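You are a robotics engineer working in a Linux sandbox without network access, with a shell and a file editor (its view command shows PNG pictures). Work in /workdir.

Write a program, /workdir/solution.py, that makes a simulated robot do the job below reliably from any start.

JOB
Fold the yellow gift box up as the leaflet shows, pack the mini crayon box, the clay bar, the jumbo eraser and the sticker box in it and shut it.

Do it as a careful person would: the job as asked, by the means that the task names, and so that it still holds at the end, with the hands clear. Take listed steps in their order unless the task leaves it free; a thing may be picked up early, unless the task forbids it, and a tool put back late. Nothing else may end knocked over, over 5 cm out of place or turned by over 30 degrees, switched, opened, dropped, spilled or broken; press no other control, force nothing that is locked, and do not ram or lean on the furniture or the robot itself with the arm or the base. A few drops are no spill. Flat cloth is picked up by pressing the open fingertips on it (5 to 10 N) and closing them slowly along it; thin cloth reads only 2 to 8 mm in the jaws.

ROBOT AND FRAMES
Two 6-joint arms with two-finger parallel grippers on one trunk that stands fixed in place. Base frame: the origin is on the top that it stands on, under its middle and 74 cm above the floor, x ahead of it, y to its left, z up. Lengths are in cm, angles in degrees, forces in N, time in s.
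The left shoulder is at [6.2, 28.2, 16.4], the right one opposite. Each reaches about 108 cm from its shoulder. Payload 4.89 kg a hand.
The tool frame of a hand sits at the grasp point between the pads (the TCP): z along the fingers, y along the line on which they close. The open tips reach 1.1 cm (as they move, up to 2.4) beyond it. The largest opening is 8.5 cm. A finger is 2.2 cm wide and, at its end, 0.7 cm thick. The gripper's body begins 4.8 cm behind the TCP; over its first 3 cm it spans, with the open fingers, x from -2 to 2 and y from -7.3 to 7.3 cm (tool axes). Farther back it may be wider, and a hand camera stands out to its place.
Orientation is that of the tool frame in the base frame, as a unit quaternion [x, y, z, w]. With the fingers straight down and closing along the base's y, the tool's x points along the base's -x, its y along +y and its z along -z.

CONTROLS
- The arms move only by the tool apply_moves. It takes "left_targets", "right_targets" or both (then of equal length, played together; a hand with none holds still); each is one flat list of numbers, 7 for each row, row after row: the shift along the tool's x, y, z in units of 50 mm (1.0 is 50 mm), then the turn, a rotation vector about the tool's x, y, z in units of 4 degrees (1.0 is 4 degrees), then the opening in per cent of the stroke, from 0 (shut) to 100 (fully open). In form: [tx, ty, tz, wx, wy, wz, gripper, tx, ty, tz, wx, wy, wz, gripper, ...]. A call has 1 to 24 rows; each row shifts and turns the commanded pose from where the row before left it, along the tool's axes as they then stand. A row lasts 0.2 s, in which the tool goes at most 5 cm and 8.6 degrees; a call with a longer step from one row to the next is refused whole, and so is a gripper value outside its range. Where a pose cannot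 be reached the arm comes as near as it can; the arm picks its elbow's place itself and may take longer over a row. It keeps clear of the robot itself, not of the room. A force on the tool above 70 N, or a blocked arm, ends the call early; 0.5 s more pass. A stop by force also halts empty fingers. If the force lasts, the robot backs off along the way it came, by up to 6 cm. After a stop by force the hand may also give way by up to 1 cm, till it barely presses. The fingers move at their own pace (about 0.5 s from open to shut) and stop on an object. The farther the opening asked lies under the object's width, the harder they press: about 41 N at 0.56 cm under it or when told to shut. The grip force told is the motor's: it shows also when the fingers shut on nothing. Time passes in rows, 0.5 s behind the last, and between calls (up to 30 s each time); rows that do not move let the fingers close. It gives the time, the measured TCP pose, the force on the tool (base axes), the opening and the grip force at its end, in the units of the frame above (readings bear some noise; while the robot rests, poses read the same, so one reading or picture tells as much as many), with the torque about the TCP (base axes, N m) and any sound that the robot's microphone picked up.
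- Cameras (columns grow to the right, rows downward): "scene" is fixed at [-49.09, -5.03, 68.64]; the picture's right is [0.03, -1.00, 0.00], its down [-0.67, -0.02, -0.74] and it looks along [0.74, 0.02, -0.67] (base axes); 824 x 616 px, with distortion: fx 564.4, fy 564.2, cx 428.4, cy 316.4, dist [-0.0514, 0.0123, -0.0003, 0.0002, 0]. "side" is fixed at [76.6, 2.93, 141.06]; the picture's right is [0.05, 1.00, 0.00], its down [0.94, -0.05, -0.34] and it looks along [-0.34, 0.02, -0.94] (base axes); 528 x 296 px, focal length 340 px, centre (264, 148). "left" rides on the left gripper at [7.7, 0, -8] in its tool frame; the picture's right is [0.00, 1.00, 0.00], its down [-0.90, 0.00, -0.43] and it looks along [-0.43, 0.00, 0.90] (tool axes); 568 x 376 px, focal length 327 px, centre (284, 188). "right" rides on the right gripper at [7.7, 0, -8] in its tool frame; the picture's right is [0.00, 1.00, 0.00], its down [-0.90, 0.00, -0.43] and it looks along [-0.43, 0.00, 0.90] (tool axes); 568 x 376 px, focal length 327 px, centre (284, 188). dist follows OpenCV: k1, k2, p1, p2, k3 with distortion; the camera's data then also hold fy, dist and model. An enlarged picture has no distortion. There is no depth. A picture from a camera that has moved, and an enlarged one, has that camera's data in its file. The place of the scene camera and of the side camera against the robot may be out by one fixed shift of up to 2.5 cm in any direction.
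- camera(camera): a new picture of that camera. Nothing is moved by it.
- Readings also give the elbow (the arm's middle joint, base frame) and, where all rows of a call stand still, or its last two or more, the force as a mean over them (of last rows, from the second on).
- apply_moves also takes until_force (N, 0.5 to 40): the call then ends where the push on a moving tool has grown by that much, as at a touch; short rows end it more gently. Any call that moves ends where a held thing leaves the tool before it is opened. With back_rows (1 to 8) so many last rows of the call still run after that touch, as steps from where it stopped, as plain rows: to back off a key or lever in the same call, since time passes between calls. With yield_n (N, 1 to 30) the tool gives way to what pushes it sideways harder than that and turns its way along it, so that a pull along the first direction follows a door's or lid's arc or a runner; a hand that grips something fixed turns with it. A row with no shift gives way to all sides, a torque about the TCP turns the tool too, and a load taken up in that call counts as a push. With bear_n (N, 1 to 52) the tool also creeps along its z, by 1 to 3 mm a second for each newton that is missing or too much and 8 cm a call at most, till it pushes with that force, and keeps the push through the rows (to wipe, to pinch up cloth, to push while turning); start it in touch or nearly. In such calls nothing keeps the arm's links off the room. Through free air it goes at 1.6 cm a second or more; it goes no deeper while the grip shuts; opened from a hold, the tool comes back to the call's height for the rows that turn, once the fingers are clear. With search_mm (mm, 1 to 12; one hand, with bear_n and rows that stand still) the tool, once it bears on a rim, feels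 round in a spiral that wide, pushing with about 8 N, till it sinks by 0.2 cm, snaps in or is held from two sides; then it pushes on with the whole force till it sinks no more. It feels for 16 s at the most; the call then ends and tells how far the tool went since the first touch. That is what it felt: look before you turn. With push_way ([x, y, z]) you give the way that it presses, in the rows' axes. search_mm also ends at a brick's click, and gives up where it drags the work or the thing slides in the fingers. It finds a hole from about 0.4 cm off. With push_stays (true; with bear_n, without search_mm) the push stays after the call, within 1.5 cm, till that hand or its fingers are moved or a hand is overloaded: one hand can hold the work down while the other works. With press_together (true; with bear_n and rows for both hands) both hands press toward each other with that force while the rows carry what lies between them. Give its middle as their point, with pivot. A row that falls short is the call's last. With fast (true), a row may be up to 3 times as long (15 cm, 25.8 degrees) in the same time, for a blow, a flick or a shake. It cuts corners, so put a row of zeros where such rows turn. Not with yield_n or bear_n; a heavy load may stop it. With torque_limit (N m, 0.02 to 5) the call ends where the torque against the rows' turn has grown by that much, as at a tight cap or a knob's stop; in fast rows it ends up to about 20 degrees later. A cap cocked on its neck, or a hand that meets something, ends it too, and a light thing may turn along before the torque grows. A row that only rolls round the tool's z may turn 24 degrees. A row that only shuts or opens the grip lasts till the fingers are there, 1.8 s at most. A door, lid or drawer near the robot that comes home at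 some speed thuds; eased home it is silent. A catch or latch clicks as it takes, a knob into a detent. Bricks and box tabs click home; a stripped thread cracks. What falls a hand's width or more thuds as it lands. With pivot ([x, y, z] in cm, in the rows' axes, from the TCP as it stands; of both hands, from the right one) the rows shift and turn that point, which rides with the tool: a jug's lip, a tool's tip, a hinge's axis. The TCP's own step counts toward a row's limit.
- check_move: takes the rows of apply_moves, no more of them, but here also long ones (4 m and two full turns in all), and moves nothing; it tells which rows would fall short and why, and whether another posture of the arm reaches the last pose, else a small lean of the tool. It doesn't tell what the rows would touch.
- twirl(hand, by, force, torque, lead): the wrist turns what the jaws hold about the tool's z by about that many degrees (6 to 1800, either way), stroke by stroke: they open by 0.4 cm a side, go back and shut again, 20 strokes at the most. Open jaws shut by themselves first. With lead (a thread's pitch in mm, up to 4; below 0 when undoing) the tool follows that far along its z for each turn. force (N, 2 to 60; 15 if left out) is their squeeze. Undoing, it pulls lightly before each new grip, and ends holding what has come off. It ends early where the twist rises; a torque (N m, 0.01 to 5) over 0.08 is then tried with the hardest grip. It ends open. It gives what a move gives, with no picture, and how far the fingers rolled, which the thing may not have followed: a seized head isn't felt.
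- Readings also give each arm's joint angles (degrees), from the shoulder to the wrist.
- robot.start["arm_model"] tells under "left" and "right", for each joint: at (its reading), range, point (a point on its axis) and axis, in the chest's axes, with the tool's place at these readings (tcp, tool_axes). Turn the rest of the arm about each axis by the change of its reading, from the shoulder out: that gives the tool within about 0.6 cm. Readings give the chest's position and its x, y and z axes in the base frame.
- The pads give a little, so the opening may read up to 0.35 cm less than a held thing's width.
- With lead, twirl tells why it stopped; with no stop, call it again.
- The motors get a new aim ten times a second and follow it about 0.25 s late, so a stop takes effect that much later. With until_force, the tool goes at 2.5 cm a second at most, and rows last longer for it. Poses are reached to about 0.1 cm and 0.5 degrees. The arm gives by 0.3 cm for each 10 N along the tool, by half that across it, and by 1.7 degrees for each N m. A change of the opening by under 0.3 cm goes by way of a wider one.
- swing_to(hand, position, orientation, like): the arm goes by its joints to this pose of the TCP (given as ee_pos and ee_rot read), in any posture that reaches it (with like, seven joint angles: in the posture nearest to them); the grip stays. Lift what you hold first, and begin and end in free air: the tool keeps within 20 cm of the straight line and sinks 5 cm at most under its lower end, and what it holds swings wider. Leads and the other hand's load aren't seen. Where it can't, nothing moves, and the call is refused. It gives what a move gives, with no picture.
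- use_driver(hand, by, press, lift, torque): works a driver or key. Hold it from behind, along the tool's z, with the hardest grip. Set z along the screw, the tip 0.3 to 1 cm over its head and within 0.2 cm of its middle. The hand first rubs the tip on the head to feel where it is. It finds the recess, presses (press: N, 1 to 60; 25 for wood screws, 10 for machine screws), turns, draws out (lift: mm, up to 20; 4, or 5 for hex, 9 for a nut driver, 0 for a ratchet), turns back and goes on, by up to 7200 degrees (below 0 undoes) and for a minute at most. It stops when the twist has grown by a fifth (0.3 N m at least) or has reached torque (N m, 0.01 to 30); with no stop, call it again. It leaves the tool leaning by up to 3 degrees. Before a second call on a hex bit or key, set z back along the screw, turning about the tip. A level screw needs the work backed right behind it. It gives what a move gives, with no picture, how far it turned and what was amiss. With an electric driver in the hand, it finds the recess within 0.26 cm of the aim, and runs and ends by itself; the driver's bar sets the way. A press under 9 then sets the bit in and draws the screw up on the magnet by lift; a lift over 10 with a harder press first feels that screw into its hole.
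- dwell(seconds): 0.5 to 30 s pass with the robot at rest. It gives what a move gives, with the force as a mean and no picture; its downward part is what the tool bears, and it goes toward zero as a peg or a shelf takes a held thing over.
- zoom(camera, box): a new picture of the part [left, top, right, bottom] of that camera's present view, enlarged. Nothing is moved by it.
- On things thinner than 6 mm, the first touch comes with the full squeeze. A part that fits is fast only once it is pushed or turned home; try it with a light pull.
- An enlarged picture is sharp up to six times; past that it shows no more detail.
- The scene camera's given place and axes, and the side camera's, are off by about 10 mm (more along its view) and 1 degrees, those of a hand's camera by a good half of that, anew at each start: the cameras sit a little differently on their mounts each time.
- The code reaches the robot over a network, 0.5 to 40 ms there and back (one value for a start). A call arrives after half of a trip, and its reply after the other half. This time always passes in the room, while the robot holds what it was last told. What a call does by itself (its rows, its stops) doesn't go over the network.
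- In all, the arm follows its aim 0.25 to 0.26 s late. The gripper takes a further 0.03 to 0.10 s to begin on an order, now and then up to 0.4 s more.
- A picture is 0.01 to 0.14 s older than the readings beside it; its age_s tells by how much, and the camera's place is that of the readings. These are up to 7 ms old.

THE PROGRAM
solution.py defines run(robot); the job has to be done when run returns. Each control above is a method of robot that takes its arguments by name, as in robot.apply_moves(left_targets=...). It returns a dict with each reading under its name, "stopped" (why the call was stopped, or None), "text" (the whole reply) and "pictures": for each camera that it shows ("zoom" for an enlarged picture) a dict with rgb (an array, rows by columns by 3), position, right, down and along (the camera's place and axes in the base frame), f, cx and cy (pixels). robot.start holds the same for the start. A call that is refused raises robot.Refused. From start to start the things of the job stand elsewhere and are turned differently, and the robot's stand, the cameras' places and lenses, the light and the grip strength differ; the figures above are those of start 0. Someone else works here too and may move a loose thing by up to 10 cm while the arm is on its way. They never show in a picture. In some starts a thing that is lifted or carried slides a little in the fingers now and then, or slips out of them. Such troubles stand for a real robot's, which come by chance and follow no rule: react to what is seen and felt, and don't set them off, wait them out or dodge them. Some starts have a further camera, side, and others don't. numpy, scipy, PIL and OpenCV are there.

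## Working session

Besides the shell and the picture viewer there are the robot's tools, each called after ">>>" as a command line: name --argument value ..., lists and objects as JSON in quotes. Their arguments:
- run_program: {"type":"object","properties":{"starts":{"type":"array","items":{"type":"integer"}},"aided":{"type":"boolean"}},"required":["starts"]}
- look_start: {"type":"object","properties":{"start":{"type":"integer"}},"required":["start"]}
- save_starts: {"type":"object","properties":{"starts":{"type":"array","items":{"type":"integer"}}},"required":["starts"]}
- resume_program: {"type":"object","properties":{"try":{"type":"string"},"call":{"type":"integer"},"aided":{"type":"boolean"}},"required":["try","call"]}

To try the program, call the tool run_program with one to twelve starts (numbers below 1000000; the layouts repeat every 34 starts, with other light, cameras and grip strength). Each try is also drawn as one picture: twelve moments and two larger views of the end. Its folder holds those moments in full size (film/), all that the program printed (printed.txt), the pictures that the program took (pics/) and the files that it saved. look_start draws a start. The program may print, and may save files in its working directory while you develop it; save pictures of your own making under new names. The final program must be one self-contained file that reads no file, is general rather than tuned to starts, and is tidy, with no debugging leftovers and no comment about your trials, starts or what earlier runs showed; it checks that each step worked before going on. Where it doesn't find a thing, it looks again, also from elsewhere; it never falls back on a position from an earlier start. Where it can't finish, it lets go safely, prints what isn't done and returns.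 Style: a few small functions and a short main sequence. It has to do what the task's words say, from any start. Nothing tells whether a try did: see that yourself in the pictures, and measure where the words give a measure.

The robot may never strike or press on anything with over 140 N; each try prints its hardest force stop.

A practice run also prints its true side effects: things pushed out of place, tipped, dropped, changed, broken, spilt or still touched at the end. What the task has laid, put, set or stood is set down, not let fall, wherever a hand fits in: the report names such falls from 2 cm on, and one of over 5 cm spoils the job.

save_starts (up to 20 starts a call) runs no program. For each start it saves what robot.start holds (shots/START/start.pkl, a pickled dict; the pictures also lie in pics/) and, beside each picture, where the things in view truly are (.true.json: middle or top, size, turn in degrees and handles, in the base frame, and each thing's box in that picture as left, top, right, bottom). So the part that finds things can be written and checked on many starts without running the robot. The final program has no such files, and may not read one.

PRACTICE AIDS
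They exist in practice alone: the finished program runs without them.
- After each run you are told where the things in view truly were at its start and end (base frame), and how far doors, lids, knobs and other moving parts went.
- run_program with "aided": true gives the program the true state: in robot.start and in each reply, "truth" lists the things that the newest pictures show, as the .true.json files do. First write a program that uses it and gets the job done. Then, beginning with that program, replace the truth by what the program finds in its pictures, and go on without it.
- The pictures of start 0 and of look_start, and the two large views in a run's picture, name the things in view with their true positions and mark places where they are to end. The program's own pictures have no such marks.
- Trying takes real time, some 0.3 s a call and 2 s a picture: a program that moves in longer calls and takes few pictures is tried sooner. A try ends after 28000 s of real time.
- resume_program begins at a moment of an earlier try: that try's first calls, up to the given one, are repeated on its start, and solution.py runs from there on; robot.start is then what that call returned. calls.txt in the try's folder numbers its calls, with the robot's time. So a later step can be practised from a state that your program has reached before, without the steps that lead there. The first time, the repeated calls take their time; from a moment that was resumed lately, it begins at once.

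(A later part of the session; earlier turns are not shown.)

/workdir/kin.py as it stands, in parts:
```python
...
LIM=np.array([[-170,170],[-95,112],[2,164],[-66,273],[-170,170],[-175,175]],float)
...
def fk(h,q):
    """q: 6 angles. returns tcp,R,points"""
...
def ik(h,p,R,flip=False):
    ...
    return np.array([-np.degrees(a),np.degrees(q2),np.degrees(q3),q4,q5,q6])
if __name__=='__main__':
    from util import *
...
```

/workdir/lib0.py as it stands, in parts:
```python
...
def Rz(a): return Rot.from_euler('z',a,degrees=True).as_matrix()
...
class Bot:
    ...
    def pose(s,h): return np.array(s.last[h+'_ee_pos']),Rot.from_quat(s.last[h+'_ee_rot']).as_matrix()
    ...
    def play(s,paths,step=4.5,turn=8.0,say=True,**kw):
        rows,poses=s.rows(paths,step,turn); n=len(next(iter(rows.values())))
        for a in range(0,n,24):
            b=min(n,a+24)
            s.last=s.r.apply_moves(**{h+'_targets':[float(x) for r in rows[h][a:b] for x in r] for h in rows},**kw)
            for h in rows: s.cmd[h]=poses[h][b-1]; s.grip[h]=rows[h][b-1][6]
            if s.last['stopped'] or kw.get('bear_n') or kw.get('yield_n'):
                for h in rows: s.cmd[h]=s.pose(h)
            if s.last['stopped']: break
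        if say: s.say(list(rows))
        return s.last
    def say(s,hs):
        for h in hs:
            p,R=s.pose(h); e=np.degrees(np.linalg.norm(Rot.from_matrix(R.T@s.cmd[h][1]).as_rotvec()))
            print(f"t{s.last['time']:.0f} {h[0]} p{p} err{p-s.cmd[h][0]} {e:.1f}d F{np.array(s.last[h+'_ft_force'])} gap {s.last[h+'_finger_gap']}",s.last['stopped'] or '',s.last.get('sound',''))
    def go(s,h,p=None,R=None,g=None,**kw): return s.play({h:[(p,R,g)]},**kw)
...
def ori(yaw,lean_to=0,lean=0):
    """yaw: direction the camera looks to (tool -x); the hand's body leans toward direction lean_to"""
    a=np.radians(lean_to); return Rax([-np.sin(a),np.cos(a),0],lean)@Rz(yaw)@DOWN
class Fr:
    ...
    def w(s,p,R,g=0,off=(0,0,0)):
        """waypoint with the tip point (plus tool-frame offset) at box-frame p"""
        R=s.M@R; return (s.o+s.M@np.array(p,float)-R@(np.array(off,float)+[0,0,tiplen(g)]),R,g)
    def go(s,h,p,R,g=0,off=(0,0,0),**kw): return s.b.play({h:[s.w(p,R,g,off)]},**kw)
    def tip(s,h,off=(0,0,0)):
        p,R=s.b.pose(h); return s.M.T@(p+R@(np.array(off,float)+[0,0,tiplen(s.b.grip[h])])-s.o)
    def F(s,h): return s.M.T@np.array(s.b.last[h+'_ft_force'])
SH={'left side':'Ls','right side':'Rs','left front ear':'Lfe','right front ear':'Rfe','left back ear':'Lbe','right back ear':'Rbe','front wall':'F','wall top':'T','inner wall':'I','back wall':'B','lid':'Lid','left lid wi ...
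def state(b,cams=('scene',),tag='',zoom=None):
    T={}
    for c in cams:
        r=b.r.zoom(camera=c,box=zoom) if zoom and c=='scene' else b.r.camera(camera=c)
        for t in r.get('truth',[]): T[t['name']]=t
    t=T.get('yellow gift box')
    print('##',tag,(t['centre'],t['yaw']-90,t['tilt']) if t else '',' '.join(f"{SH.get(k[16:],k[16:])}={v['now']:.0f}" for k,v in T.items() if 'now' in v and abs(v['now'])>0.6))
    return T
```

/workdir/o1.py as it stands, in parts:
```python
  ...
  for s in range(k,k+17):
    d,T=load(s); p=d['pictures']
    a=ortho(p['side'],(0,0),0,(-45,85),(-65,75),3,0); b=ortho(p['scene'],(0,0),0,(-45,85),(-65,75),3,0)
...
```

```bash
cd /workdir
cat > solution.py <<'E'
exec(open('/workdir/lib0.py').read())
def run(robot):
    b=Bot(robot); f=Fr(b,28.7,9.2,10)
    RR=ori(90); RL=ori(-90,90,25)
    b.go('right',[31,-8,12],say=False)
    f.go('right',[0,-16,5],RR,say=False)
    f.go('left',[0,-2,12],RL,say=False)
    f.go('left',[0,-2,1.8],RL,say=False)
    f.go('left',[0,-2,-1],RL,until_force=5,step=0.3,say=False)
    b.go('left',b.cmd['left'][0]+[0,0,-1.0])
    o=(-1.1,0,0); v0=-13.4
    f.go('right',[0,v0-0.4,1],RR,off=o,say=False)
    f.go('right',[0,v0-0.4,-1],RR,off=o,until_force=2,step=0.2,say=False)
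    f.go('right',[0,v0-0.2,0.08],RR,off=o,say=False)
    def rep(tag):
        r=robot.dwell(seconds=0.6); b.last=r
        print(tag,'tip',f.tip('right',o),'F',f.F('right'),'FL',f.F('left'))
        state(b,('right',))
    v=v0-0.2
    for i in range(5):
        v+=0.08; f.go('right',[0,v,0.08],RR,off=o,say=False); rep(f'in {v:.2f}')
    z=0.08
    for i in range(10):
        v+=0.03+0.012*i; z+=0.2; f.go('right',[0,v,z],RR,off=o,say=False); rep(f'up {v:.2f} {z:.2f}')
E
```

```text
(no output)
```

>>> resume_program --try "runs/008_start19" --call 25 --aided true

```text
start 19: the program ran to its end; ended at 68 s after 54 calls; force stops 0; side effects: kit box is still touched; picture: runs/013_start19/film.png
truly, at the start (base frame, cm): yellow gift box middle [21.2, 7.2, 0.2], turned 100.0 degrees; mini crayon box middle [57.4, -4.0, 1.3], turned -68.0 degrees; yellow gift box inside top [21.0, 7.1, 0.3], turned 100.0 degrees; clay bar middle [60.8, -12.3, 1.3], turned -68.0 degrees; jumbo eraser middle [50.2, -6.9, 1.2], turned -68.0 degrees; sticker box middle [53.7, -15.2, 1.3], turned -68.0 degrees; blue goods tray middle [55.6, -9.5, 0.6], turned -68.0 degrees; yellow gift box inner wall middle [35.9, 9.9, 0.2], turned to 0.0 degrees (shut 90.0, open 0.0); yellow gift box wall top middle [33.3, 9.4, 0.2], turned to -0.0 degrees (shut 90.0, open 0.0); yellow gift box right front ear middle [28.8, 19.8, 0.2], turned to -0.0 degrees (shut 90.0, open 0.0); yellow gift box front wall middle [30.6, 8.9, 0.2], turned to -0.0 degrees (shut 90.0, open 0.0)
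truly, at the end (base frame, cm): yellow gift box middle [28.6, 9.5, 0.2], turned 100.0 degrees; mini crayon box middle [57.4, -4.0, 1.3], turned -68.0 degrees; yellow gift box inside top [28.4, 9.5, 0.3], turned 100.0 degrees; clay bar middle [60.8, -12.3, 1.3], turned -68.0 degrees; jumbo eraser middle [50.2, -6.9, 1.2], turned -68.0 degrees; sticker box middle [53.7, -15.2, 1.3], turned -68.0 degrees; yellow gift box left side middle [30.6, -1.4, 0.2], turned to 1.1 degrees (shut 90.0, open 0.0); yellow gift box front wall middle [38.0, 11.2, 0.2], turned to 0.0 degrees (shut 90.0, open 0.0); yellow gift box back wall middle [19.2, 7.8, 0.2], turned to 0.0 degrees (shut 90.0, open 0.0); yellow gift box left back ear middle [21.2, -3.0, 0.2], turned to 0.2 degrees (shut 90.0, open 0.0); yellow gift box left front ear middle [40.1, 0.4, 0.2], turned to 0.0 degrees (shut 90.0, open 0.0); yellow gift box wall top middle [40.7, 11.7, 0.2], turned to -0.0 degrees (shut 90.0, open 0.0); yellow gift box right side middle [26.6, 20.4, 0.2], turned to 0.1 degrees (shut 90.0, open 0.0); yellow gift box inner wall middle [43.4, 12.2, 0.2], turned to -0.0 degrees (shut 90.0, open 0.0); yellow gift box right back ear middle [17.3, 18.7, 0.2], turned to 0.2 degrees (shut 90.0, open 0.0); yellow gift box right front ear middle [36.2, 22.1, 0.2], turned to 0.0 degrees (shut 90.0, open 0.0)
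truly, parts that move: yellow gift box inner wall turns from 90 (shut) to 0 (open) degrees: 0 at the start, 0 to 0 on the way, -0 at the end; yellow gift box wall top turns from 90 (shut) to 0 (open) degrees: -0 at the start, -0 to -0 on the way, -0 at the end; yellow gift box right front ear turns from 90 (shut) to 0 (open) degrees: -0 at the start, -0 to -0 on the way, 0 at the end; yellow gift box front wall turns from 90 (shut) to 0 (open) degrees: -0 at the start, -0 to -0 on the way, 0 at the end; yellow gift box left side turns from 90 (shut) to 0 (open) degrees: 0.1 at the start, 0 to 2.7 on the way, 1.1 at the end; yellow gift box back wall turns from 90 (shut) to 0 (open) degrees: 0 at the start, 0 to 0.1 on the way, 0 at the end; yellow gift box right side turns from 90 (shut) to 0 (open) degrees: 0.1 at the start, 0.1 to 0.1 on the way, 0.1 at the end; yellow gift box left front ear turns from 90 (shut) to 0 (open) degrees: 0 at the start, 0 to 0 on the way, 0 at the end
t36 l p[28.9   8.28  2.86] err[ 0.   -0.01  0.95] 0.7d F[-1.3  1.5 29.8] gap 0.0  
in -13.52 tip [  0.06 -13.49   0.01] F [-0.36  0.27 -0.7 ] FL [-0.12  1.65  3.7 ]
##  ([28.6, 9.2, 0.2], 10.0, 0) 
in -13.44 tip [  0.09 -13.39   0.01] F [ 0.65 -0.32  0.5 ] FL [-0.53  1.62  3.6 ]
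##  ([28.6, 9.2, 0.2], 10.0, 0) 
in -13.36 tip [  0.02 -13.34   0.01] F [ 0.05 -2.04  0.5 ] FL [-1.33  0.54  3.5 ]
##  ([28.6, 9.3, 0.2], 10.0, 0) 
in -13.28 tip [  0.03 -13.33   0.01] F [-0.57 -2.64  0.  ] FL [-0.28  1.27  3.3 ]
##  ([28.6, 9.3, 0.2], 10.0, 0) 
in -13.20 tip [  0.1  -13.2    0.01] F [ 0.26 -1.98  0.5 ] FL [0.62 1.21 3.8 ]
##  ([28.6, 9.4, 0.2], 10.0, 0) 
up -13.17 0.28 tip [  0.03 -13.13   0.21] F [-0.3  -2.28 -0.6 ] FL [-0.43  1.6   4.  ]
##  ([28.6, 9.5, 0.2], 10.0, 0) Ls=1
up -13.13 0.48 tip [  0.04 -13.08   0.38] F [-0.3  -1.67 -0.9 ] FL [0.29 1.07 4.3 ]
##  ([28.6, 9.5, 0.2], 10.0, 0) Ls=3
up -13.07 0.68 tip [  0.06 -13.06   0.62] F [ 0.14 -0.33  0.2 ] FL [-0.16  0.84  3.7 ]
##  ([28.6, 9.5, 0.2], 10.0, 0) Ls=1
up -13.01 0.88 tip [  0.02 -12.87   0.78] F [0.63 0.09 0.3 ] FL [0.79 2.2  2.8 ]
##  ([28.6, 9.5, 0.2], 10.0, 0) Ls=1
up -12.93 1.08 tip [  0.01 -12.86   0.99] F [-0.36  0.27  0.1 ] FL [0.59 1.62 2.7 ]
##  ([28.6, 9.5, 0.2], 10.0, 0) Ls=1
up -12.84 1.28 tip [  0.04 -12.77   1.2 ] F [-0.42  0.48 -0.1 ] FL [-0.04  0.92  2.4 ]
##  ([28.6, 9.5, 0.2], 10.0, 0) Ls=1
up -12.74 1.48 tip [ -0.06 -12.64   1.36] F [-0.21  0.54 -0.3 ] FL [0.27 0.97 2.7 ]
##  ([28.6, 9.5, 0.2], 10.0, 0) Ls=1
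up -12.62 1.68 tip [  0.02 -12.53   1.53] F [-0.17  1.35 -0.1 ] FL [0.12 0.69 2.6 ]
##  ([28.6, 9.5, 0.2], 10.0, 0) Ls=1
up -12.50 1.88 tip [  0.02 -12.3    1.77] F [-0.28  0.15  0.2 ] FL [0.21 0.06 3.1 ]
##  ([28.6, 9.5, 0.2], 10.0, 0) Ls=1
up -12.36 2.08 tip [ -0.09 -12.19   2.02] F [-0.39  0.68  0.4 ] FL [-0.01  1.12  2.9 ]
##  ([28.6, 9.5, 0.2], 10.0, 0) Ls=1
```

```bash
cd /workdir
cat > solution.py <<'E'
exec(open('/workdir/lib0.py').read())
def run(robot):
    b=Bot(robot); f=Fr(b,28.7,9.2,10)
    RR=ori(90); RL=ori(-90,90,25)
    b.go('right',[31,-8,12],say=False)
    f.go('right',[0,-16,5],RR,say=False)
    f.go('left',[0,-2,12],RL,say=False)
    f.go('left',[0,-2,1.8],RL,say=False)
    f.go('left',[0,-2,-1],RL,until_force=2,step=0.3,say=False)
    b.play({'left':[(None,None)]*5},bear_n=25,push_stays=True,push_way=list(b.cmd['left'][1].T@[0,0,-1]))
    o=(-1.1,0,0); v0=-13.4
    f.go('right',[0,v0-0.4,1],RR,off=o,say=False)
    f.go('right',[0,v0-0.4,-1],RR,off=o,until_force=2,step=0.2,say=False)
    f.go('right',[0,v0-0.2,0.08],RR,off=o,say=False)
    def rep(tag):
        r=robot.dwell(seconds=0.6); b.last=r
        print(tag,'tip',f.tip('right',o),'F',f.F('right'),'FL',f.F('left'),end='')
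        state(b,('right',))
    v=v0-0.2
    for i in range(3):
        v+=0.12; f.go('right',[0,v,0.08],RR,off=o,say=False); rep(f'in {v:.2f}')
    for t in (3,6,10,15,20,30,45,60):
        t=np.radians(t); f.go('right',[0,v+0.05+4.75*(1-np.cos(t)),0.08+4.75*np.sin(t)],RR,off=o,say=False,step=0.3); rep(f'up {np.degrees(t):.0f}')
    for v,zz in ((-10.5,3.0),(-8.9,2.8),(-7.5,2.8),(-6.3,2.3)):
        f.go('right',[0,v,zz],RR,off=o,step=0.5,say=False); rep(v)
        if v>-10:
            f.go('right',[0,-12.5,1.5],RR,off=o,step=1,say=False)
            state(b,('right',),'back')
    robot.dwell(seconds=20); state(b,('right','scene'),'later')
E
```

```text
(no output)
```

>>> resume_program --try "runs/008_start19" --call 25 --aided true

```text
start 19: the program ran to its end; ended at 102 s after 63 calls; force stops 0; side effects: kit box is still touched; picture: runs/014_start19/film.png
truly, at the start (base frame, cm): yellow gift box middle [21.2, 7.2, 0.2], turned 100.0 degrees; mini crayon box middle [57.4, -4.0, 1.3], turned -68.0 degrees; yellow gift box inside top [21.0, 7.1, 0.3], turned 100.0 degrees; clay bar middle [60.8, -12.3, 1.3], turned -68.0 degrees; jumbo eraser middle [50.2, -6.9, 1.2], turned -68.0 degrees; sticker box middle [53.7, -15.2, 1.3], turned -68.0 degrees; blue goods tray middle [55.6, -9.5, 0.6], turned -68.0 degrees; yellow gift box inner wall middle [35.9, 9.9, 0.2], turned to 0.0 degrees (shut 90.0, open 0.0); yellow gift box wall top middle [33.3, 9.4, 0.2], turned to -0.0 degrees (shut 90.0, open 0.0); yellow gift box right front ear middle [28.8, 19.8, 0.2], turned to -0.0 degrees (shut 90.0, open 0.0); yellow gift box front wall middle [30.6, 8.9, 0.2], turned to -0.0 degrees (shut 90.0, open 0.0)
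truly, at the end (base frame, cm): yellow gift box middle [28.7, 9.2, 0.2], turned 100.0 degrees; mini crayon box middle [57.4, -4.0, 1.3], turned -68.0 degrees; yellow gift box inside top [28.5, 9.2, 0.3], turned 100.0 degrees; clay bar middle [60.8, -12.3, 1.3], turned -68.0 degrees; jumbo eraser middle [50.2, -6.9, 1.2], turned -68.0 degrees; sticker box middle [53.7, -15.2, 1.3], turned -68.0 degrees; yellow gift box left side middle [30.6, -1.7, 0.2], turned to 0.1 degrees (shut 90.0, open 0.0); yellow gift box front wall middle [38.1, 10.9, 0.2], turned to 0.0 degrees (shut 90.0, open 0.0); yellow gift box back wall middle [19.3, 7.5, 0.2], turned to 0.1 degrees (shut 90.0, open 0.0); yellow gift box left back ear middle [21.2, -3.3, 0.2], turned to 0.2 degrees (shut 90.0, open 0.0); yellow gift box left front ear middle [40.2, 0.0, 0.2], turned to 0.0 degrees (shut 90.0, open 0.0); yellow gift box right side middle [26.8, 20.1, 0.2], turned to 0.1 degrees (shut 90.0, open 0.0); yellow gift box wall top middle [40.8, 11.4, 0.2], turned to -0.0 degrees (shut 90.0, open 0.0); yellow gift box inner wall middle [43.5, 11.8, 0.2], turned to -0.0 degrees (shut 90.0, open 0.0); yellow gift box right back ear middle [17.4, 18.4, 0.2], turned to 0.2 degrees (shut 90.0, open 0.0); yellow gift box right front ear middle [36.4, 21.8, 0.2], turned to 0.0 degrees (shut 90.0, open 0.0)
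truly, parts that move: yellow gift box inner wall turns from 90 (shut) to 0 (open) degrees: 0 at the start, 0 to 0 on the way, -0 at the end; yellow gift box wall top turns from 90 (shut) to 0 (open) degrees: -0 at the start, -0 to -0 on the way, -0 at the end; yellow gift box right front ear turns from 90 (shut) to 0 (open) degrees: -0 at the start, -0 to -0 on the way, 0 at the end; yellow gift box front wall turns from 90 (shut) to 0 (open) degrees: -0 at the start, -0 to -0 on the way, 0 at the end; yellow gift box left side turns from 90 (shut) to 0 (open) degrees: 0.1 at the start, 0 to 12.5 on the way, 0.1 at the end; yellow gift box back wall turns from 90 (shut) to 0 (open) degrees: 0 at the start, 0 to 0.1 on the way, 0.1 at the end; yellow gift box right side turns from 90 (shut) to 0 (open) degrees: 0.1 at the start, 0.1 to 0.1 on the way, 0.1 at the end; yellow gift box left front ear turns from 90 (shut) to 0 (open) degrees: 0 at the start, 0 to 0 on the way, 0 at the end
t37 l p[28.89  8.3   2.86] err[0. 0. 0.] 0.0d F[-4.1  1.5 28.5] gap 0.0  
in -13.48 tip [ -0.04 -13.5    0.02] F [-0.36  0.27 -0.7 ] FL [-3.76  2.29 24.8 ]##  ([28.7, 9.2, 0.2], 10.0, 0) 
in -13.36 tip [ -0.01 -13.42   0.03] F [ 0.55 -0.91  0.5 ] FL [-4.09  2.14 24.7 ]##  ([28.7, 9.2, 0.2], 10.0, 0) 
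in -13.24 tip [ -0.01 -13.41   0.02] F [-0.67 -3.23  0.3 ] FL [-3.31  1.4  25.4 ]##  ([28.7, 9.2, 0.2], 10.0, 0) 
up 3 tip [ -0.04 -13.41   0.32] F [ 1.37 -6.64 -1.  ] FL [-3.35  2.32 25.1 ]##  ([28.7, 9.2, 0.2], 10.0, 0) Ls=4
up 6 tip [  0.01 -13.37   0.57] F [-0.99 -5.61 -0.6 ] FL [-3.64  1.25 25.  ]##  ([28.7, 9.2, 0.2], 10.0, 0) Ls=7
up 10 tip [  0.03 -13.37   0.8 ] F [-0.73 -5.86 -1.5 ] FL [-4.01  1.42 24.9 ]##  ([28.7, 9.2, 0.2], 10.0, 0) Ls=9
up 15 tip [  0.01 -13.27   1.21] F [ 0.83 -5.63 -1.4 ] FL [-3.62  1.96 24.8 ]##  ([28.7, 9.2, 0.2], 10.0, 0) Ls=12
up 20 tip [ -0.07 -12.92   1.68] F [-0.1   0.02 -0.2 ] FL [-2.97  2.76 25.2 ]##  ([28.7, 9.2, 0.2], 10.0, 0) 
up 30 tip [ -0.   -12.62   2.41] F [ 0.59 -0.71  0.2 ] FL [-3.07  2.17 24.8 ]##  ([28.7, 9.2, 0.2], 10.0, 0) 
up 45 tip [  0.04 -11.81   3.4 ] F [ 0.13 -0.43  0.  ] FL [-2.8   2.53 25.4 ]##  ([28.7, 9.2, 0.2], 10.0, 0) 
up 60 tip [ -0.01 -10.79   4.15] F [ 0.34  0.75 -0.7 ] FL [-2.64  1.18 24.6 ]##  ([28.7, 9.2, 0.2], 10.0, 0) 
-10.5 tip [ -0.05 -10.6    3.06] F [-0.53 -0.11 -0.2 ] FL [-3.    1.44 25.2 ]##  ([28.7, 9.2, 0.2], 10.0, 0) 
-8.9 tip [-0.11 -8.96  2.84] F [ 0.13 -0.43 -0.9 ] FL [-3.05  2.26 24.4 ]##  ([28.7, 9.2, 0.2], 10.0, 0) 
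## back ([28.7, 9.2, 0.2], 10.0, 0) 
-7.5 tip [ 0.   -7.58  2.77] F [ 0.15  0.28 -0.3 ] FL [-3.53  1.84 24.8 ]##  ([28.7, 9.2, 0.2], 10.0, 0) 
## back ([28.7, 9.2, 0.2], 10.0, 0) 
-6.3 tip [ 0.05 -6.26  2.2 ] F [-0.31 -0.05  0.3 ] FL [-2.47  1.55 24.6 ]##  ([28.7, 9.2, 0.2], 10.0, 0) 
## back ([28.7, 9.2, 0.2], 10.0, 0) 
## later ([28.7, 9.2, 0.2], 10.0, 0)
```

```bash
cd /workdir; cat > solution.py <<'E'
exec(open('/workdir/lib0.py').read())
def run(robot):
    b=Bot(robot); f=Fr(b,28.7,9.2,10)
    RR=ori(90); RL=ori(-90,90,25)
    b.go('right',[31,-8,12],say=False)
    f.go('right',[0,-16,5],RR,say=False)
    f.go('left',[0,-2,12],RL,say=False)
    f.go('left',[0,-2,1.8],RL,say=False)
    f.go('left',[0,-2,-1],RL,until_force=2,step=0.3,say=False)
    b.play({'left':[(None,None)]*5},bear_n=25,push_stays=True,push_way=list(b.cmd['left'][1].T@[0,0,-1]),say=False)
    o=(-1.1,0,0); v0=-13.4
    f.go('right',[0,v0-0.4,1],RR,off=o,say=False)
    f.go('right',[0,v0-0.4,-1],RR,off=o,until_force=2,step=0.2,say=False)
    f.go('right',[0,v0-0.2,0.08],RR,off=o,say=False)
    def rep(tag):
        r=robot.dwell(seconds=2); b.last=r
        print(tag,'tip',f.tip('right',o),'F',f.F('right'),end='')
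        state(b,('right',))
    def P(t,d):
        t=np.radians(t); return f.w([0,v0+d+4.75*(1-np.cos(t)),0.08+4.75*np.sin(t)],RR,0,o)
    b.play({'right':[P(0,0),P(0,.25),P(0,.5),P(4,.5),P(10,.55),P(16,.6),P(22,.7),P(28,.8)]},say=False); rep('arc')
    for v,zz in ((-11.2,2.6),(-10.3,2.8),(-8.9,2.8),(-7.5,2.8),(-6.3,2.3)):
        f.go('right',[0,v,zz],RR,off=o,step=0.5,say=False); rep(v)
        if v>-10.5:
            f.go('right',[0,-11.8,1.6],RR,off=o,step=1,say=False)
            rep('back')
    robot.dwell(seconds=20); state(b,('right','scene'),'later')
E
```

```text
(no output)
```

>>> resume_program --try "runs/008_start19" --call 25 --aided true

```text
start 19: the program ran to its end; ended at 103 s after 42 calls; force stops 0; side effects: kit box is still touched; picture: runs/015_start19/film.png
truly, at the start (base frame, cm): yellow gift box middle [21.2, 7.2, 0.2], turned 100.0 degrees; mini crayon box middle [57.4, -4.0, 1.3], turned -68.0 degrees; yellow gift box inside top [21.0, 7.1, 0.3], turned 100.0 degrees; clay bar middle [60.8, -12.3, 1.3], turned -68.0 degrees; jumbo eraser middle [50.2, -6.9, 1.2], turned -68.0 degrees; sticker box middle [53.7, -15.2, 1.3], turned -68.0 degrees; blue goods tray middle [55.6, -9.5, 0.6], turned -68.0 degrees; yellow gift box inner wall middle [35.9, 9.9, 0.2], turned to 0.0 degrees (shut 90.0, open 0.0); yellow gift box wall top middle [33.3, 9.4, 0.2], turned to -0.0 degrees (shut 90.0, open 0.0); yellow gift box right front ear middle [28.8, 19.8, 0.2], turned to -0.0 degrees (shut 90.0, open 0.0); yellow gift box front wall middle [30.6, 8.9, 0.2], turned to -0.0 degrees (shut 90.0, open 0.0)
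truly, at the end (base frame, cm): yellow gift box middle [28.5, 10.8, 0.2], turned 100.0 degrees; mini crayon box middle [57.4, -4.0, 1.3], turned -68.0 degrees; yellow gift box inside top [28.3, 10.7, 0.3], turned 100.0 degrees; clay bar middle [60.8, -12.3, 1.3], turned -68.0 degrees; jumbo eraser middle [50.2, -6.9, 1.2], turned -68.0 degrees; sticker box middle [53.7, -15.2, 1.3], turned -68.0 degrees; yellow gift box left side middle [30.3, 1.0, 2.2], turned to 58.8 degrees (shut 90.0, open 0.0); yellow gift box front wall middle [37.9, 12.5, 0.2], turned to 0.1 degrees (shut 90.0, open 0.0); yellow gift box back wall middle [19.1, 9.1, 0.2], turned to 0.2 degrees (shut 90.0, open 0.0); yellow gift box left back ear middle [20.9, -0.7, 2.2], turned to 0.2 degrees (shut 90.0, open 0.0); yellow gift box left front ear middle [39.8, 2.8, 2.2], turned to 0.0 degrees (shut 90.0, open 0.0); yellow gift box wall top middle [40.6, 13.0, 0.2], turned to -0.0 degrees (shut 90.0, open 0.0); yellow gift box right side middle [26.5, 21.7, 0.2], turned to 0.1 degrees (shut 90.0, open 0.0); yellow gift box inner wall middle [43.3, 13.5, 0.2], turned to -0.0 degrees (shut 90.0, open 0.0); yellow gift box right back ear middle [17.2, 19.9, 0.2], turned to 0.3 degrees (shut 90.0, open 0.0); yellow gift box right front ear middle [36.1, 23.4, 0.2], turned to 0.0 degrees (shut 90.0, open 0.0)
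truly, parts that move: yellow gift box inner wall turns from 90 (shut) to 0 (open) degrees: 0 at the start, 0 to 0 on the way, -0 at the end; yellow gift box wall top turns from 90 (shut) to 0 (open) degrees: -0 at the start, -0 to -0 on the way, -0 at the end; yellow gift box right front ear turns from 90 (shut) to 0 (open) degrees: -0 at the start, -0 to -0 on the way, 0 at the end; yellow gift box front wall turns from 90 (shut) to 0 (open) degrees: -0 at the start, -0 to 0.1 on the way, 0.1 at the end; yellow gift box left side turns from 90 (shut) to 0 (open) degrees: 0.1 at the start, 0.1 to 108.3 on the way, 58.8 at the end; yellow gift box back wall turns from 90 (shut) to 0 (open) degrees: 0 at the start, 0 to 0.3 on the way, 0.2 at the end; yellow gift box right side turns from 90 (shut) to 0 (open) degrees: 0.1 at the start, 0.1 to 0.1 on the way, 0.1 at the end; yellow gift box left front ear turns from 90 (shut) to 0 (open) degrees: 0 at the start, 0 to 0 on the way, 0 at the end
arc tip [ -0.02 -12.56   2.49] F [ -0.76 -18.14   5.7 ]##  ([28.7, 9.4, 0.1], 10.0, 0) Ls=31
-11.2 tip [  0.03 -11.96   3.15] F [ -2.33 -25.89  17.4 ]##  ([28.7, 9.5, 0.1], 10.0, 0) Ls=41
-10.3 tip [  0.05 -10.89   4.03] F [ -6.31 -26.    33.5 ]##  ([28.7, 9.6, 0.1], 10.0, 0) Ls=57
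back tip [  0.07 -12.49   2.05] F [  0.82 -26.44  11.7 ]##  ([28.7, 9.7, 0.1], 10.0, 0) Ls=25
-8.9 tip [ 0.13 -9.56  4.02] F [ -4.01 -26.2   33.7 ]##  ([28.5, 10.9, 0.1], 10.0, 0) Ls=56
back tip [ -0.07 -11.72   1.51] F [-0.23 -0.16 -0.6 ]##  ([28.5, 10.9, 0.2], 10.0, 0) Ls=23
-7.5 tip [-0.05 -7.54  2.69] F [ 0.35 -3.21  0.2 ]##  ([28.5, 10.9, 0.2], 10.0, 0) Ls=85
back tip [ -0.01 -11.77   1.54] F [0.21 0.06 0.  ]##  ([28.5, 10.9, 0.2], 10.0, 0) Ls=45
-6.3 tip [-0.1  -6.41  2.3 ] F [-0.12 -5.26 -1.9 ]##  ([28.5, 10.8, 0.2], 10.0, 0) Ls=108
back tip [  0.02 -11.84   1.51] F [-0.23 -0.16  0.8 ]##  ([28.5, 10.8, 0.2], 10.0, 0) Ls=59
## later ([28.5, 10.8, 0.2], 10.0, 0) Ls=59
```

```bash
cd /workdir
cat > solution.py <<'E'
exec(open('/workdir/lib0.py').read())
def run(robot):
    b=Bot(robot)
    b.go('left',[55,45,32],say=False)
    def box():
        r=robot.camera(camera='right'); t={t['name']:t for t in r['truth']}['yellow gift box']; return np.array(t['centre'][:2]+[t['yaw']-90])
    c=np.array([21.2,7.2,10]); sg=1
    for g,lean,N,st in ((0,0,3,0.5),(0,0,20,0.5),(0,0,10,1.5),(0,0,10,0.15),(0,20,10,0.5),(90,0,5,0.5),(90,0,20,0.5),(90,20,10,.5),(50,0,10,0.5)):
        f=Fr(b,*c); R=ori(0,0,lean)
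        f.go('right',[-3,0,2],R,g,say=False)
        f.go('right',[-3,0,-1],R,g,until_force=1.5,step=0.3,say=False)
        w=list(b.cmd['right'][1].T@[0,0,-1])
        b.play({'right':[(None,None)]*5},bear_n=N,push_way=w,say=False)
        p0=b.pose('right')[0]
        b.go('right',p0+f.M@[3*sg,0,0],bear_n=N,push_way=w,step=st,say=False)
        d=f.M.T@(b.pose('right')[0]-p0); F=f.F('right'); gap=b.last['right_finger_gap']
        b.go('right',b.cmd['right'][0]+[0,0,4],say=False)
        c2=box(); print(g,lean,N,st,'hand',d,'box',f.M.T[:2,:2]@(c2-c)[:2],c2[2]-c[2],'F',F,gap); c=c2; sg=-sg
    for g,N in ((90,10),(90,25)):
        f=Fr(b,*c); R=ori(0)
        f.go('right',[-3,0,2],R,g,say=False)
        f.go('right',[-3,0,-1],R,g,until_force=1.5,step=0.3,say=False)
        b.play({'right':[(None,None)]*5},bear_n=N,say=False)
        b.go('right',None,Rz(20*sg)@b.cmd['right'][1],bear_n=N,turn=3,say=False)
        b.go('right',b.cmd['right'][0]+[0,0,4],say=False)
        c2=box(); print('turn',g,N,c2-c); c=c2; sg=-sg
E
```

```text
(no output)
```

>>> run_program --starts '[19]' --aided true

```text
start 19: the program ran to its end; ended at 84 s after 67 calls; force stops 0; side effects: none; picture: runs/016_start19/film.png
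truly, at the start (base frame, cm): yellow gift box middle [21.2, 7.2, 0.2], turned 100.0 degrees; mini crayon box middle [57.4, -4.0, 1.3], turned -68.0 degrees; yellow gift box inside top [21.0, 7.1, 0.3], turned 100.0 degrees; clay bar middle [60.8, -12.3, 1.3], turned -68.0 degrees; jumbo eraser middle [50.2, -6.9, 1.2], turned -68.0 degrees; sticker box middle [53.7, -15.2, 1.3], turned -68.0 degrees; blue goods tray middle [55.6, -9.5, 0.6], turned -68.0 degrees; yellow gift box inner wall middle [35.9, 9.9, 0.2], turned to 0.0 degrees (shut 90.0, open 0.0); yellow gift box wall top middle [33.3, 9.4, 0.2], turned to -0.0 degrees (shut 90.0, open 0.0); yellow gift box right front ear middle [28.8, 19.8, 0.2], turned to -0.0 degrees (shut 90.0, open 0.0); yellow gift box front wall middle [30.6, 8.9, 0.2], turned to -0.0 degrees (shut 90.0, open 0.0)
truly, at the end (base frame, cm): yellow gift box middle [21.4, 8.2, 0.2], turned 100.0 degrees; mini crayon box middle [57.4, -4.0, 1.3], turned -68.0 degrees; yellow gift box inside top [21.2, 8.1, 0.3], turned 100.0 degrees; clay bar middle [60.8, -12.3, 1.3], turned -68.0 degrees; jumbo eraser middle [50.2, -6.9, 1.2], turned -68.0 degrees; sticker box middle [53.7, -15.2, 1.3], turned -68.0 degrees; yellow gift box back wall middle [12.0, 6.5, 0.2], turned to 0.0 degrees (shut 90.0, open 0.0); yellow gift box right side middle [19.5, 19.1, 0.2], turned to 0.3 degrees (shut 90.0, open 0.0); yellow gift box left side middle [23.3, -2.7, 0.2], turned to 0.4 degrees (shut 90.0, open 0.0); yellow gift box front wall middle [30.8, 9.8, 0.2], turned to 0.1 degrees (shut 90.0, open 0.0); yellow gift box right back ear middle [10.1, 17.4, 0.2], turned to 0.3 degrees (shut 90.0, open 0.0); yellow gift box left back ear middle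 [14.0, -4.3, 0.2], turned to 0.5 degrees (shut 90.0, open 0.0); yellow gift box wall top middle [33.5, 10.3, 0.2], turned to -0.0 degrees (shut 90.0, open 0.0); yellow gift box lid middle [3.1, 5.0, 0.2], turned to -0.0 degrees (shut 90.0, open 0.0); yellow gift box right front ear middle [29.1, 20.8, 0.2], turned to 0.0 degrees (shut 90.0, open 0.0); yellow gift box left front ear middle [32.9, -1.0, 0.2], turned to -0.0 degrees (shut 90.0, open 0.0)
truly, parts that move: yellow gift box inner wall turns from 90 (shut) to 0 (open) degrees: 0 at the start, 0 to 0 on the way, 0 at the end; yellow gift box wall top turns from 90 (shut) to 0 (open) degrees: -0 at the start, -0 to -0 on the way, -0 at the end; yellow gift box right front ear turns from 90 (shut) to 0 (open) degrees: -0 at the start, -0 to -0 on the way, 0 at the end; yellow gift box front wall turns from 90 (shut) to 0 (open) degrees: -0 at the start, -0 to 0.3 on the way, 0.1 at the end; yellow gift box back wall turns from 90 (shut) to 0 (open) degrees: -0 at the start, -0 to 0.1 on the way, 0 at the end; yellow gift box right side turns from 90 (shut) to 0 (open) degrees: 0 at the start, 0 to 0.4 on the way, 0.3 at the end; yellow gift box left side turns from 90 (shut) to 0 (open) degrees: 0 at the start, 0 to 0.4 on the way, 0.4 at the end; yellow gift box right back ear turns from 90 (shut) to 0 (open) degrees: 0 at the start, 0 to 0.3 on the way, 0.3 at the end
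0 0 3 0.5 hand [ 3.03 -0.01  0.01] box [1.04 0.12] 1.0 F [-1.2  -1.62  3.4 ] 0.01
0 0 20 0.5 hand [-2.52  0.13  0.02] box [-2.12  0.11] 0.0 F [ 8.08 -0.35 18.5 ] 0.01
0 0 10 1.5 hand [ 2.94  0.1  -0.03] box [1.57 0.2 ] -1.0 F [-4.26  0.62 10.8 ] 0.01
0 0 10 0.15 hand [-2.84 -0.02  0.01] box [-2.24 -0.01] 0.0 F [ 4.59 -1.01  9.3 ] 0.01
0 20 10 0.5 hand [3.02 0.07 0.01] box [1.78 0.3 ] 0.0 F [-3.33 -0.43  8.5 ] 0.01
90 0 5 0.5 hand [-2.95  0.04  0.01] box [-2.02  0.05] 0.0 F [ 1.41 -0.05  5.2 ] 7.78
90 0 20 0.5 hand [ 2.94 -0.   -0.36] box [2.14 0.03] 0.0 F [-5.44  0.25 13.9 ] 8.09
90 20 10 0.5 hand [-2.77  0.   -0.12] box [-2.12  0.07] 0.0 F [3.59 0.18 8.5 ] 7.92
50 0 10 0.5 hand [2.95 0.02 0.01] box [2.35 0.09] 0.0 F [-4.48 -0.63 12.1 ] 4.29
turn 90 10 [0. 0. 0.]
turn 90 25 [0. 0. 0.]
```

```bash
cd /workdir
cat > lib.py <<'E'
import numpy as np, cv2, time
from scipy.spatial.transform import Rotation as Rot
exec(open('/workdir/kin.py').read().split("if __name__")[0])
np.set_printoptions(precision=2,suppress=True,linewidth=160)
def Rax(v,a): v=np.array(v,float); return Rot.from_rotvec(v/np.linalg.norm(v)*np.radians(a)).as_matrix()
def Rz(a): return Rax([0,0,1],a)
def cs(a): return np.array([np.cos(np.radians(a)),np.sin(np.radians(a))])
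DOWN=np.diag([-1.,1,-1]); UP=np.array([0,0,1.])
OTHER={'left':'right','right':'left'}
def tiplen(g): return float(np.interp(g,[0,15,30,50,75,100],[2.39,2.45,2.4,2.22,1.79,1.1]))
def ori(yaw,lean_to=0,lean=0):
    c,s=cs(lean_to); return Rax([-s,c,0],lean)@Rz(yaw)@DOWN
class Bot:
    def __init__(s,robot):
        s.r=robot; s.last=robot.start; s.cmd={}; s.grip={}
        for h in ('left','right'):
            s.cmd[h]=s.pose(h); s.grip[h]=min(100,max(0,s.last[h+'_finger_gap']/8.5*100))
            if s.grip[h]<12: s.grip[h]=0
    def pose(s,h): return np.array(s.last[h+'_ee_pos']),Rot.from_quat(s.last[h+'_ee_rot']).as_matrix()
    def force(s,h): return np.array(s.last[h+'_ft_force'])
    def play(s,h,path,step=4.5,turn=8.0,**kw):
        rows=[]; poses=[]; P,R=s.cmd[h]; g=s.grip[h]
        for w in path:
            p=P if w[0] is None else np.array(w[0],float); Q=R if w[1] is None else w[1]
            if len(w)>2 and w[2] is not None: g=w[2]
            rv=Rot.from_matrix(R.T@Q).as_rotvec()
            k=max(1,int(np.ceil(np.linalg.norm(p-P)/step-1e-6)),int(np.ceil(np.degrees(np.linalg.norm(rv))/turn-1e-6))); d=(p-P)/k
            for j in range(k):
                rows.append([*(R.T@d/5),*(np.degrees(rv/k)/4),g]); P,R=P+d,R@Rot.from_rotvec(rv/k).as_matrix(); poses.append((P,R))
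        for a in range(0,len(rows),24):
            b=min(len(rows),a+24)
            s.last=s.r.apply_moves(**{h+'_targets':[float(x) for r in rows[a:b] for x in r]},**kw)
            s.cmd[h]=poses[b-1]; s.grip[h]=rows[b-1][6]
            odd=[f'{k}: {v}' for k,v in s.last.items() if 'reach' in k or 'sound' in k or 'heard' in k or 'clear' in k]
            if s.last['stopped'] and 'as much as was asked' not in s.last['stopped']: odd.append(s.last['stopped'])
            if odd: print('!!',h,f"t{s.last['time']:.0f}",str(odd)[:330])
            if s.last['stopped'] or kw.get('bear_n') or kw.get('yield_n') or any('reach' in k for k in s.last):
                s.cmd[h]=s.pose(h)
                if not kw.get('bear_n') or s.last['stopped']: break
        return s.last
    def go(s,h,p=None,R=None,g=None,**kw): return s.play(h,[(p,R,g)],**kw)
    def shift(s,h,d,**kw): return s.go(h,s.cmd[h][0]+d,**kw)
    def travel(s,h,p,R,g=None):
        q0=ik(h,*s.cmd[h]); q1=ik(h,p,R); p0=s.cmd[h][0]
        if q1 is None or (q1<LIM[:,0]).any() or (q1>LIM[:,1]).any(): print('!! limits',h,q1)
        n=int(np.ceil(max(np.abs(q1-q0).max()/7,np.linalg.norm(p-p0)/4,1)))
        return s.play(h,[(p0+(p-p0)*t,fk(h,q0+(q1-q0)*t)[1],g) for t in np.arange(1,n+1)/n])
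    def press(s,h,n,stay=True):
        return s.play(h,[(None,None)]*4,bear_n=n,push_stays=stay,push_way=list(s.cmd[h][1].T@-UP))
HOME={'left':(np.array([42,30,20.]),ori(-60)),'right':(np.array([40,-18,20.]),ori(60))}
class Fr:
    def __init__(s,b,x,y,a): s.b=b; s.o=np.array([x,y,0.]); s.a=a; s.M=Rz(a)
    def w(s,p,R,g=0,off=(0,0,0)):
        R=s.M@R; return (s.o+s.M@np.array(p,float)-R@(np.array(off,float)+[0,0,tiplen(g)]),R,g)
    def go(s,h,p,R,g=0,off=(0,0,0),**kw): return s.b.play(h,[s.w(p,R,g,off)],**kw)
    def path(s,h,ps,R,g=0,off=(0,0,0),**kw): return s.b.play(h,[s.w(p,R,g,off) for p in ps],**kw)
    def over(s,h,p,R,g=0,off=(0,0,0),z=9):
        b=s.b; rise(b,h,z); b.travel(h,*s.w([p[0],p[1],max(z,p[2])],R,g,off)); return s.go(h,p,R,g,off,step=3)
    def tip(s,h,off=(0,0,0)):
        p,R=s.b.pose(h); return s.M.T@(p+R@(np.array(off,float)+[0,0,tiplen(s.b.grip[h])])-s.o)
    def F(s,h): return s.M.T@s.b.force(h)
def rise(b,h,z):
    p,R=b.cmd[h]; dz=z-(p+R[:,2]*2.4)[2]
    if dz>0.3: b.shift(h,[0,0,dz])
def home(b,h,z=10): rise(b,h,z); b.travel(h,*HOME[h])
def low_corner(R):
    return np.array([1.1*np.sign(-R[2,0])*(abs(R[2,0])>.02),.42*np.sign(-R[2,1])*(abs(R[2,1])>.02),0])
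def hold(f,h,p,R,n=30,z=9,top=0.3):
    o=low_corner(R); f.over(h,[p[0],p[1],top+0.7],R,0,o,z=z)
    f.go(h,[p[0],p[1],top-0.8],R,0,o,until_force=2,step=0.25); f.b.press(h,n,n>0)
SH={'left side':'Ls','right side':'Rs','left front ear':'Lfe','right front ear':'Rfe','left back ear':'Lbe','right back ear':'Rbe','front wall':'F','wall top':'T','inner wall':'I','back wall':'B','lid':'Lid','left lid wing':'Lw','right lid wing':'Rw'}
def state(b,tag='',cams=('scene',),zoom=True):
    T={}
    for c in cams:
        r=b.r.camera(camera=c)
        for t in r.get('truth',[]): T[t['name']]=t
    t=T.get('yellow gift box')
    if tag is not None: print('##',tag,(t['centre'],t['yaw']-90,t['tilt']) if t else '',' '.join(f"{SH.get(k[16:],k[16:])}={v['now']:.0f}" for k,v in T.items() if 'now' in v and abs(v['now'])>1.5))
    return T
def locate(b,cams=('side',)):
    t=state(b,None,cams)['yellow gift box']; return Fr(b,t['centre'][0],t['centre'][1],t['yaw']-90)
def snap(b,c,cam='scene',half=20):
    p=b.r.start['pictures'][cam] if cam in b.r.start.get('pictures',{}) else b.r.camera(camera=cam)['pictures'][cam]
    d=np.array(c)-p['position']; z=d@p['along']; x=p['cx']+p['f']*(d@p['right'])/z; y=p['cy']+p['f']*(d@p['down'])/z; w=p['f']*half/z
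    H,W=p['rgb'].shape[:2]
    return b.r.zoom(camera=cam,box=[int(max(0,x-w)),int(max(0,y-w*.75)),int(min(W,x+w)),int(min(H,y+w*.75))])
# ---- primitives
def drag(f,h,to):
    b=f.b; R=ori(0); hold(f,h,[0,-3],R,n=12)
    d=np.r_[to,0]-f.o; b.shift(h,d*1.2,bear_n=12,step=1.0); rise(b,h,6)
def turn(f,h,by):
    b=f.b; s=np.sign(by); R=ori(0); o=(0,.42*s,0)
    f.over(h,[15.3,-s*9.2,0.8],R,0,o); f.go(h,[15.3,-s*9.2,0.12],R,0,o,step=0.25)
    c=np.array([-13,0,0.]); f.b.play(h,[f.w(c+Rz(t)@([15.3,-s*8.1,0.12]-c),Rz(t)@R,0,o) for t in np.linspace(0,by,int(abs(by)/2)+2)])
    b.shift(h,f.M@Rz(by)@[0,-s*.6,0]); rise(b,h,6)
def flap_point(hinge,inward,r,t,n=0.0):
    """point at radius r of a flap folded by t degrees, n behind its mid-plane"""
    c,s=cs(t); i=np.r_[cs(inward),0]
    return np.r_[hinge,0.15]+i*(-r*c-n*s)+UP*(r*s-n*c)
def edge_lift(f,h,hinge,inward,L,to=55,pre=0.5,yaw=None):
    b=f.b; R=ori(inward); o=(-1.1,0,0); i=np.r_[cs(inward),0]
    P=lambda r,t: flap_point(hinge,inward,r,t,0.11)
    f.over(h,P(L+0.7,0)+[0,0,0.8],R,0,o); f.go(h,P(L+0.7,0)+[0,0,0.15],R,0,o,step=0.25)
    bias=(P(L+0.7,0)+[0,0,0.15]-f.tip(h,o))*UP
    f.go(h,P(L+0.6,0)+bias,R,0,o)
    r=f.go(h,P(L-0.7,0)+bias,R,0,o,until_force=2.5,step=0.12)
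    e=(f.tip(h,o)-P(L,0))@i; print('edge',round(e,2),f.tip(h,o),bool(r['stopped']))
    P2=lambda r,t: P(r,t)+i*e+bias
    b.go(h,*f.w(P2(L-0.1,0),R,0,o))
    f.path(h,[P2(L-pre*.6,0),P2(L-pre,0)]+[P2(L-pre,t) for t in np.linspace(3,to,int(to/6)+1)],R,0,o)
    print('lift F',f.F(h))
    f.path(h,[P2(L+0.3,to),P2(L+1.2,to*.8),P2(L+1.2,to*.4),P2(L+1,10)],R,0,o,step=0.8)
    return e
def over_fold(f,h,hinge,inward,L,to,lean=15):
    R=ori(inward,inward+180,lean); o=(-1.1,0,0); P=lambda r,t,n=0.15: flap_point(hinge,inward,r,t,n)
    ps=[P(L+0.9,0)*[1,1,0]+[0,0,0.8]]
    for t in range(20,76,8):
        p=P(L,t); d=min(1.2,p[2]-0.8); ps.append(p-UP*d+np.r_[cs(inward),0]*d*np.tan(np.radians(lean)))
    ps+=[P(L-1.1,t) for t in np.linspace(82,to,9)]
    f.path(h,ps+[ps[-1]],R,0,o)
    print('fold F',f.F(h),f.tip(h,o)-ps[-1])
    f.path(h,[P(L-1.1,t) for t in np.linspace(to,65,6)]+[P(L+2,60)],R,0,o)
def ear(f,h,su,sv,to,yaw,lean_to=0,lean=0,z=2.3,r=3.9):
    R=ori(yaw,lean_to,lean)
    def P(t):
        c,s=cs(t); e=np.array([su*c,-sv*s,0]); n=np.array([su*s,sv*c,0])
        k=np.array([1.1*np.sign(-n@R[:,0]),.5*np.sign(-n@R[:,1]),0]); q=R@k
        up=-R[:,2]/-R[2,2]*(4.6-z); m=max(0,-n@up)
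        return np.array([su*6.8,sv*8.65,z])+e*r+n*(0.15-n@q+m)
    f.over(h,P(0)+[0,sv*1.5,0],R)
    f.path(h,[P(t) for t in np.linspace(0,to,20)]+[P(to)],R); print('ear F',f.F(h))
    f.path(h,[P(t) for t in np.linspace(to,65,7)],R)
E
cat > solution.py <<'E'
exec(open('/workdir/lib.py').read())
def run(robot):
    b=Bot(robot); home(b,'left')
    for k in range(3):
        f=locate(b,('side','scene')); print(f.o,f.a)
        if np.linalg.norm(f.o[:2]-[25,8])>1.0: drag(f,'right',[25,8]); home(b,'right'); f=locate(b,('side','scene')); print(f.o,f.a)
        if abs(35-f.a)>2: turn(f,'right',35-f.a); home(b,'right')
    f=locate(b,('side','scene')); print(f.o,f.a)
    hold(f,'left',[0,3],ori(-90,90,25))
    edge_lift(f,'right',[0,-8.65],90,4.75); state(b,'lift',('right',))
    over_fold(f,'right',[0,-8.65],90,4.75,145); state(b,'fold',('right',))
    rise(b,'right',9); home(b,'left')
    hold(f,'right',[0,-3],ori(90,-90,25))
    edge_lift(f,'left',[0,8.65],-90,4.75); state(b,'lift',('left',))
    over_fold(f,'left',[0,8.65],-90,4.75,155); state(b,'fold',('left','scene'))
E
```

```text
(no output)
```

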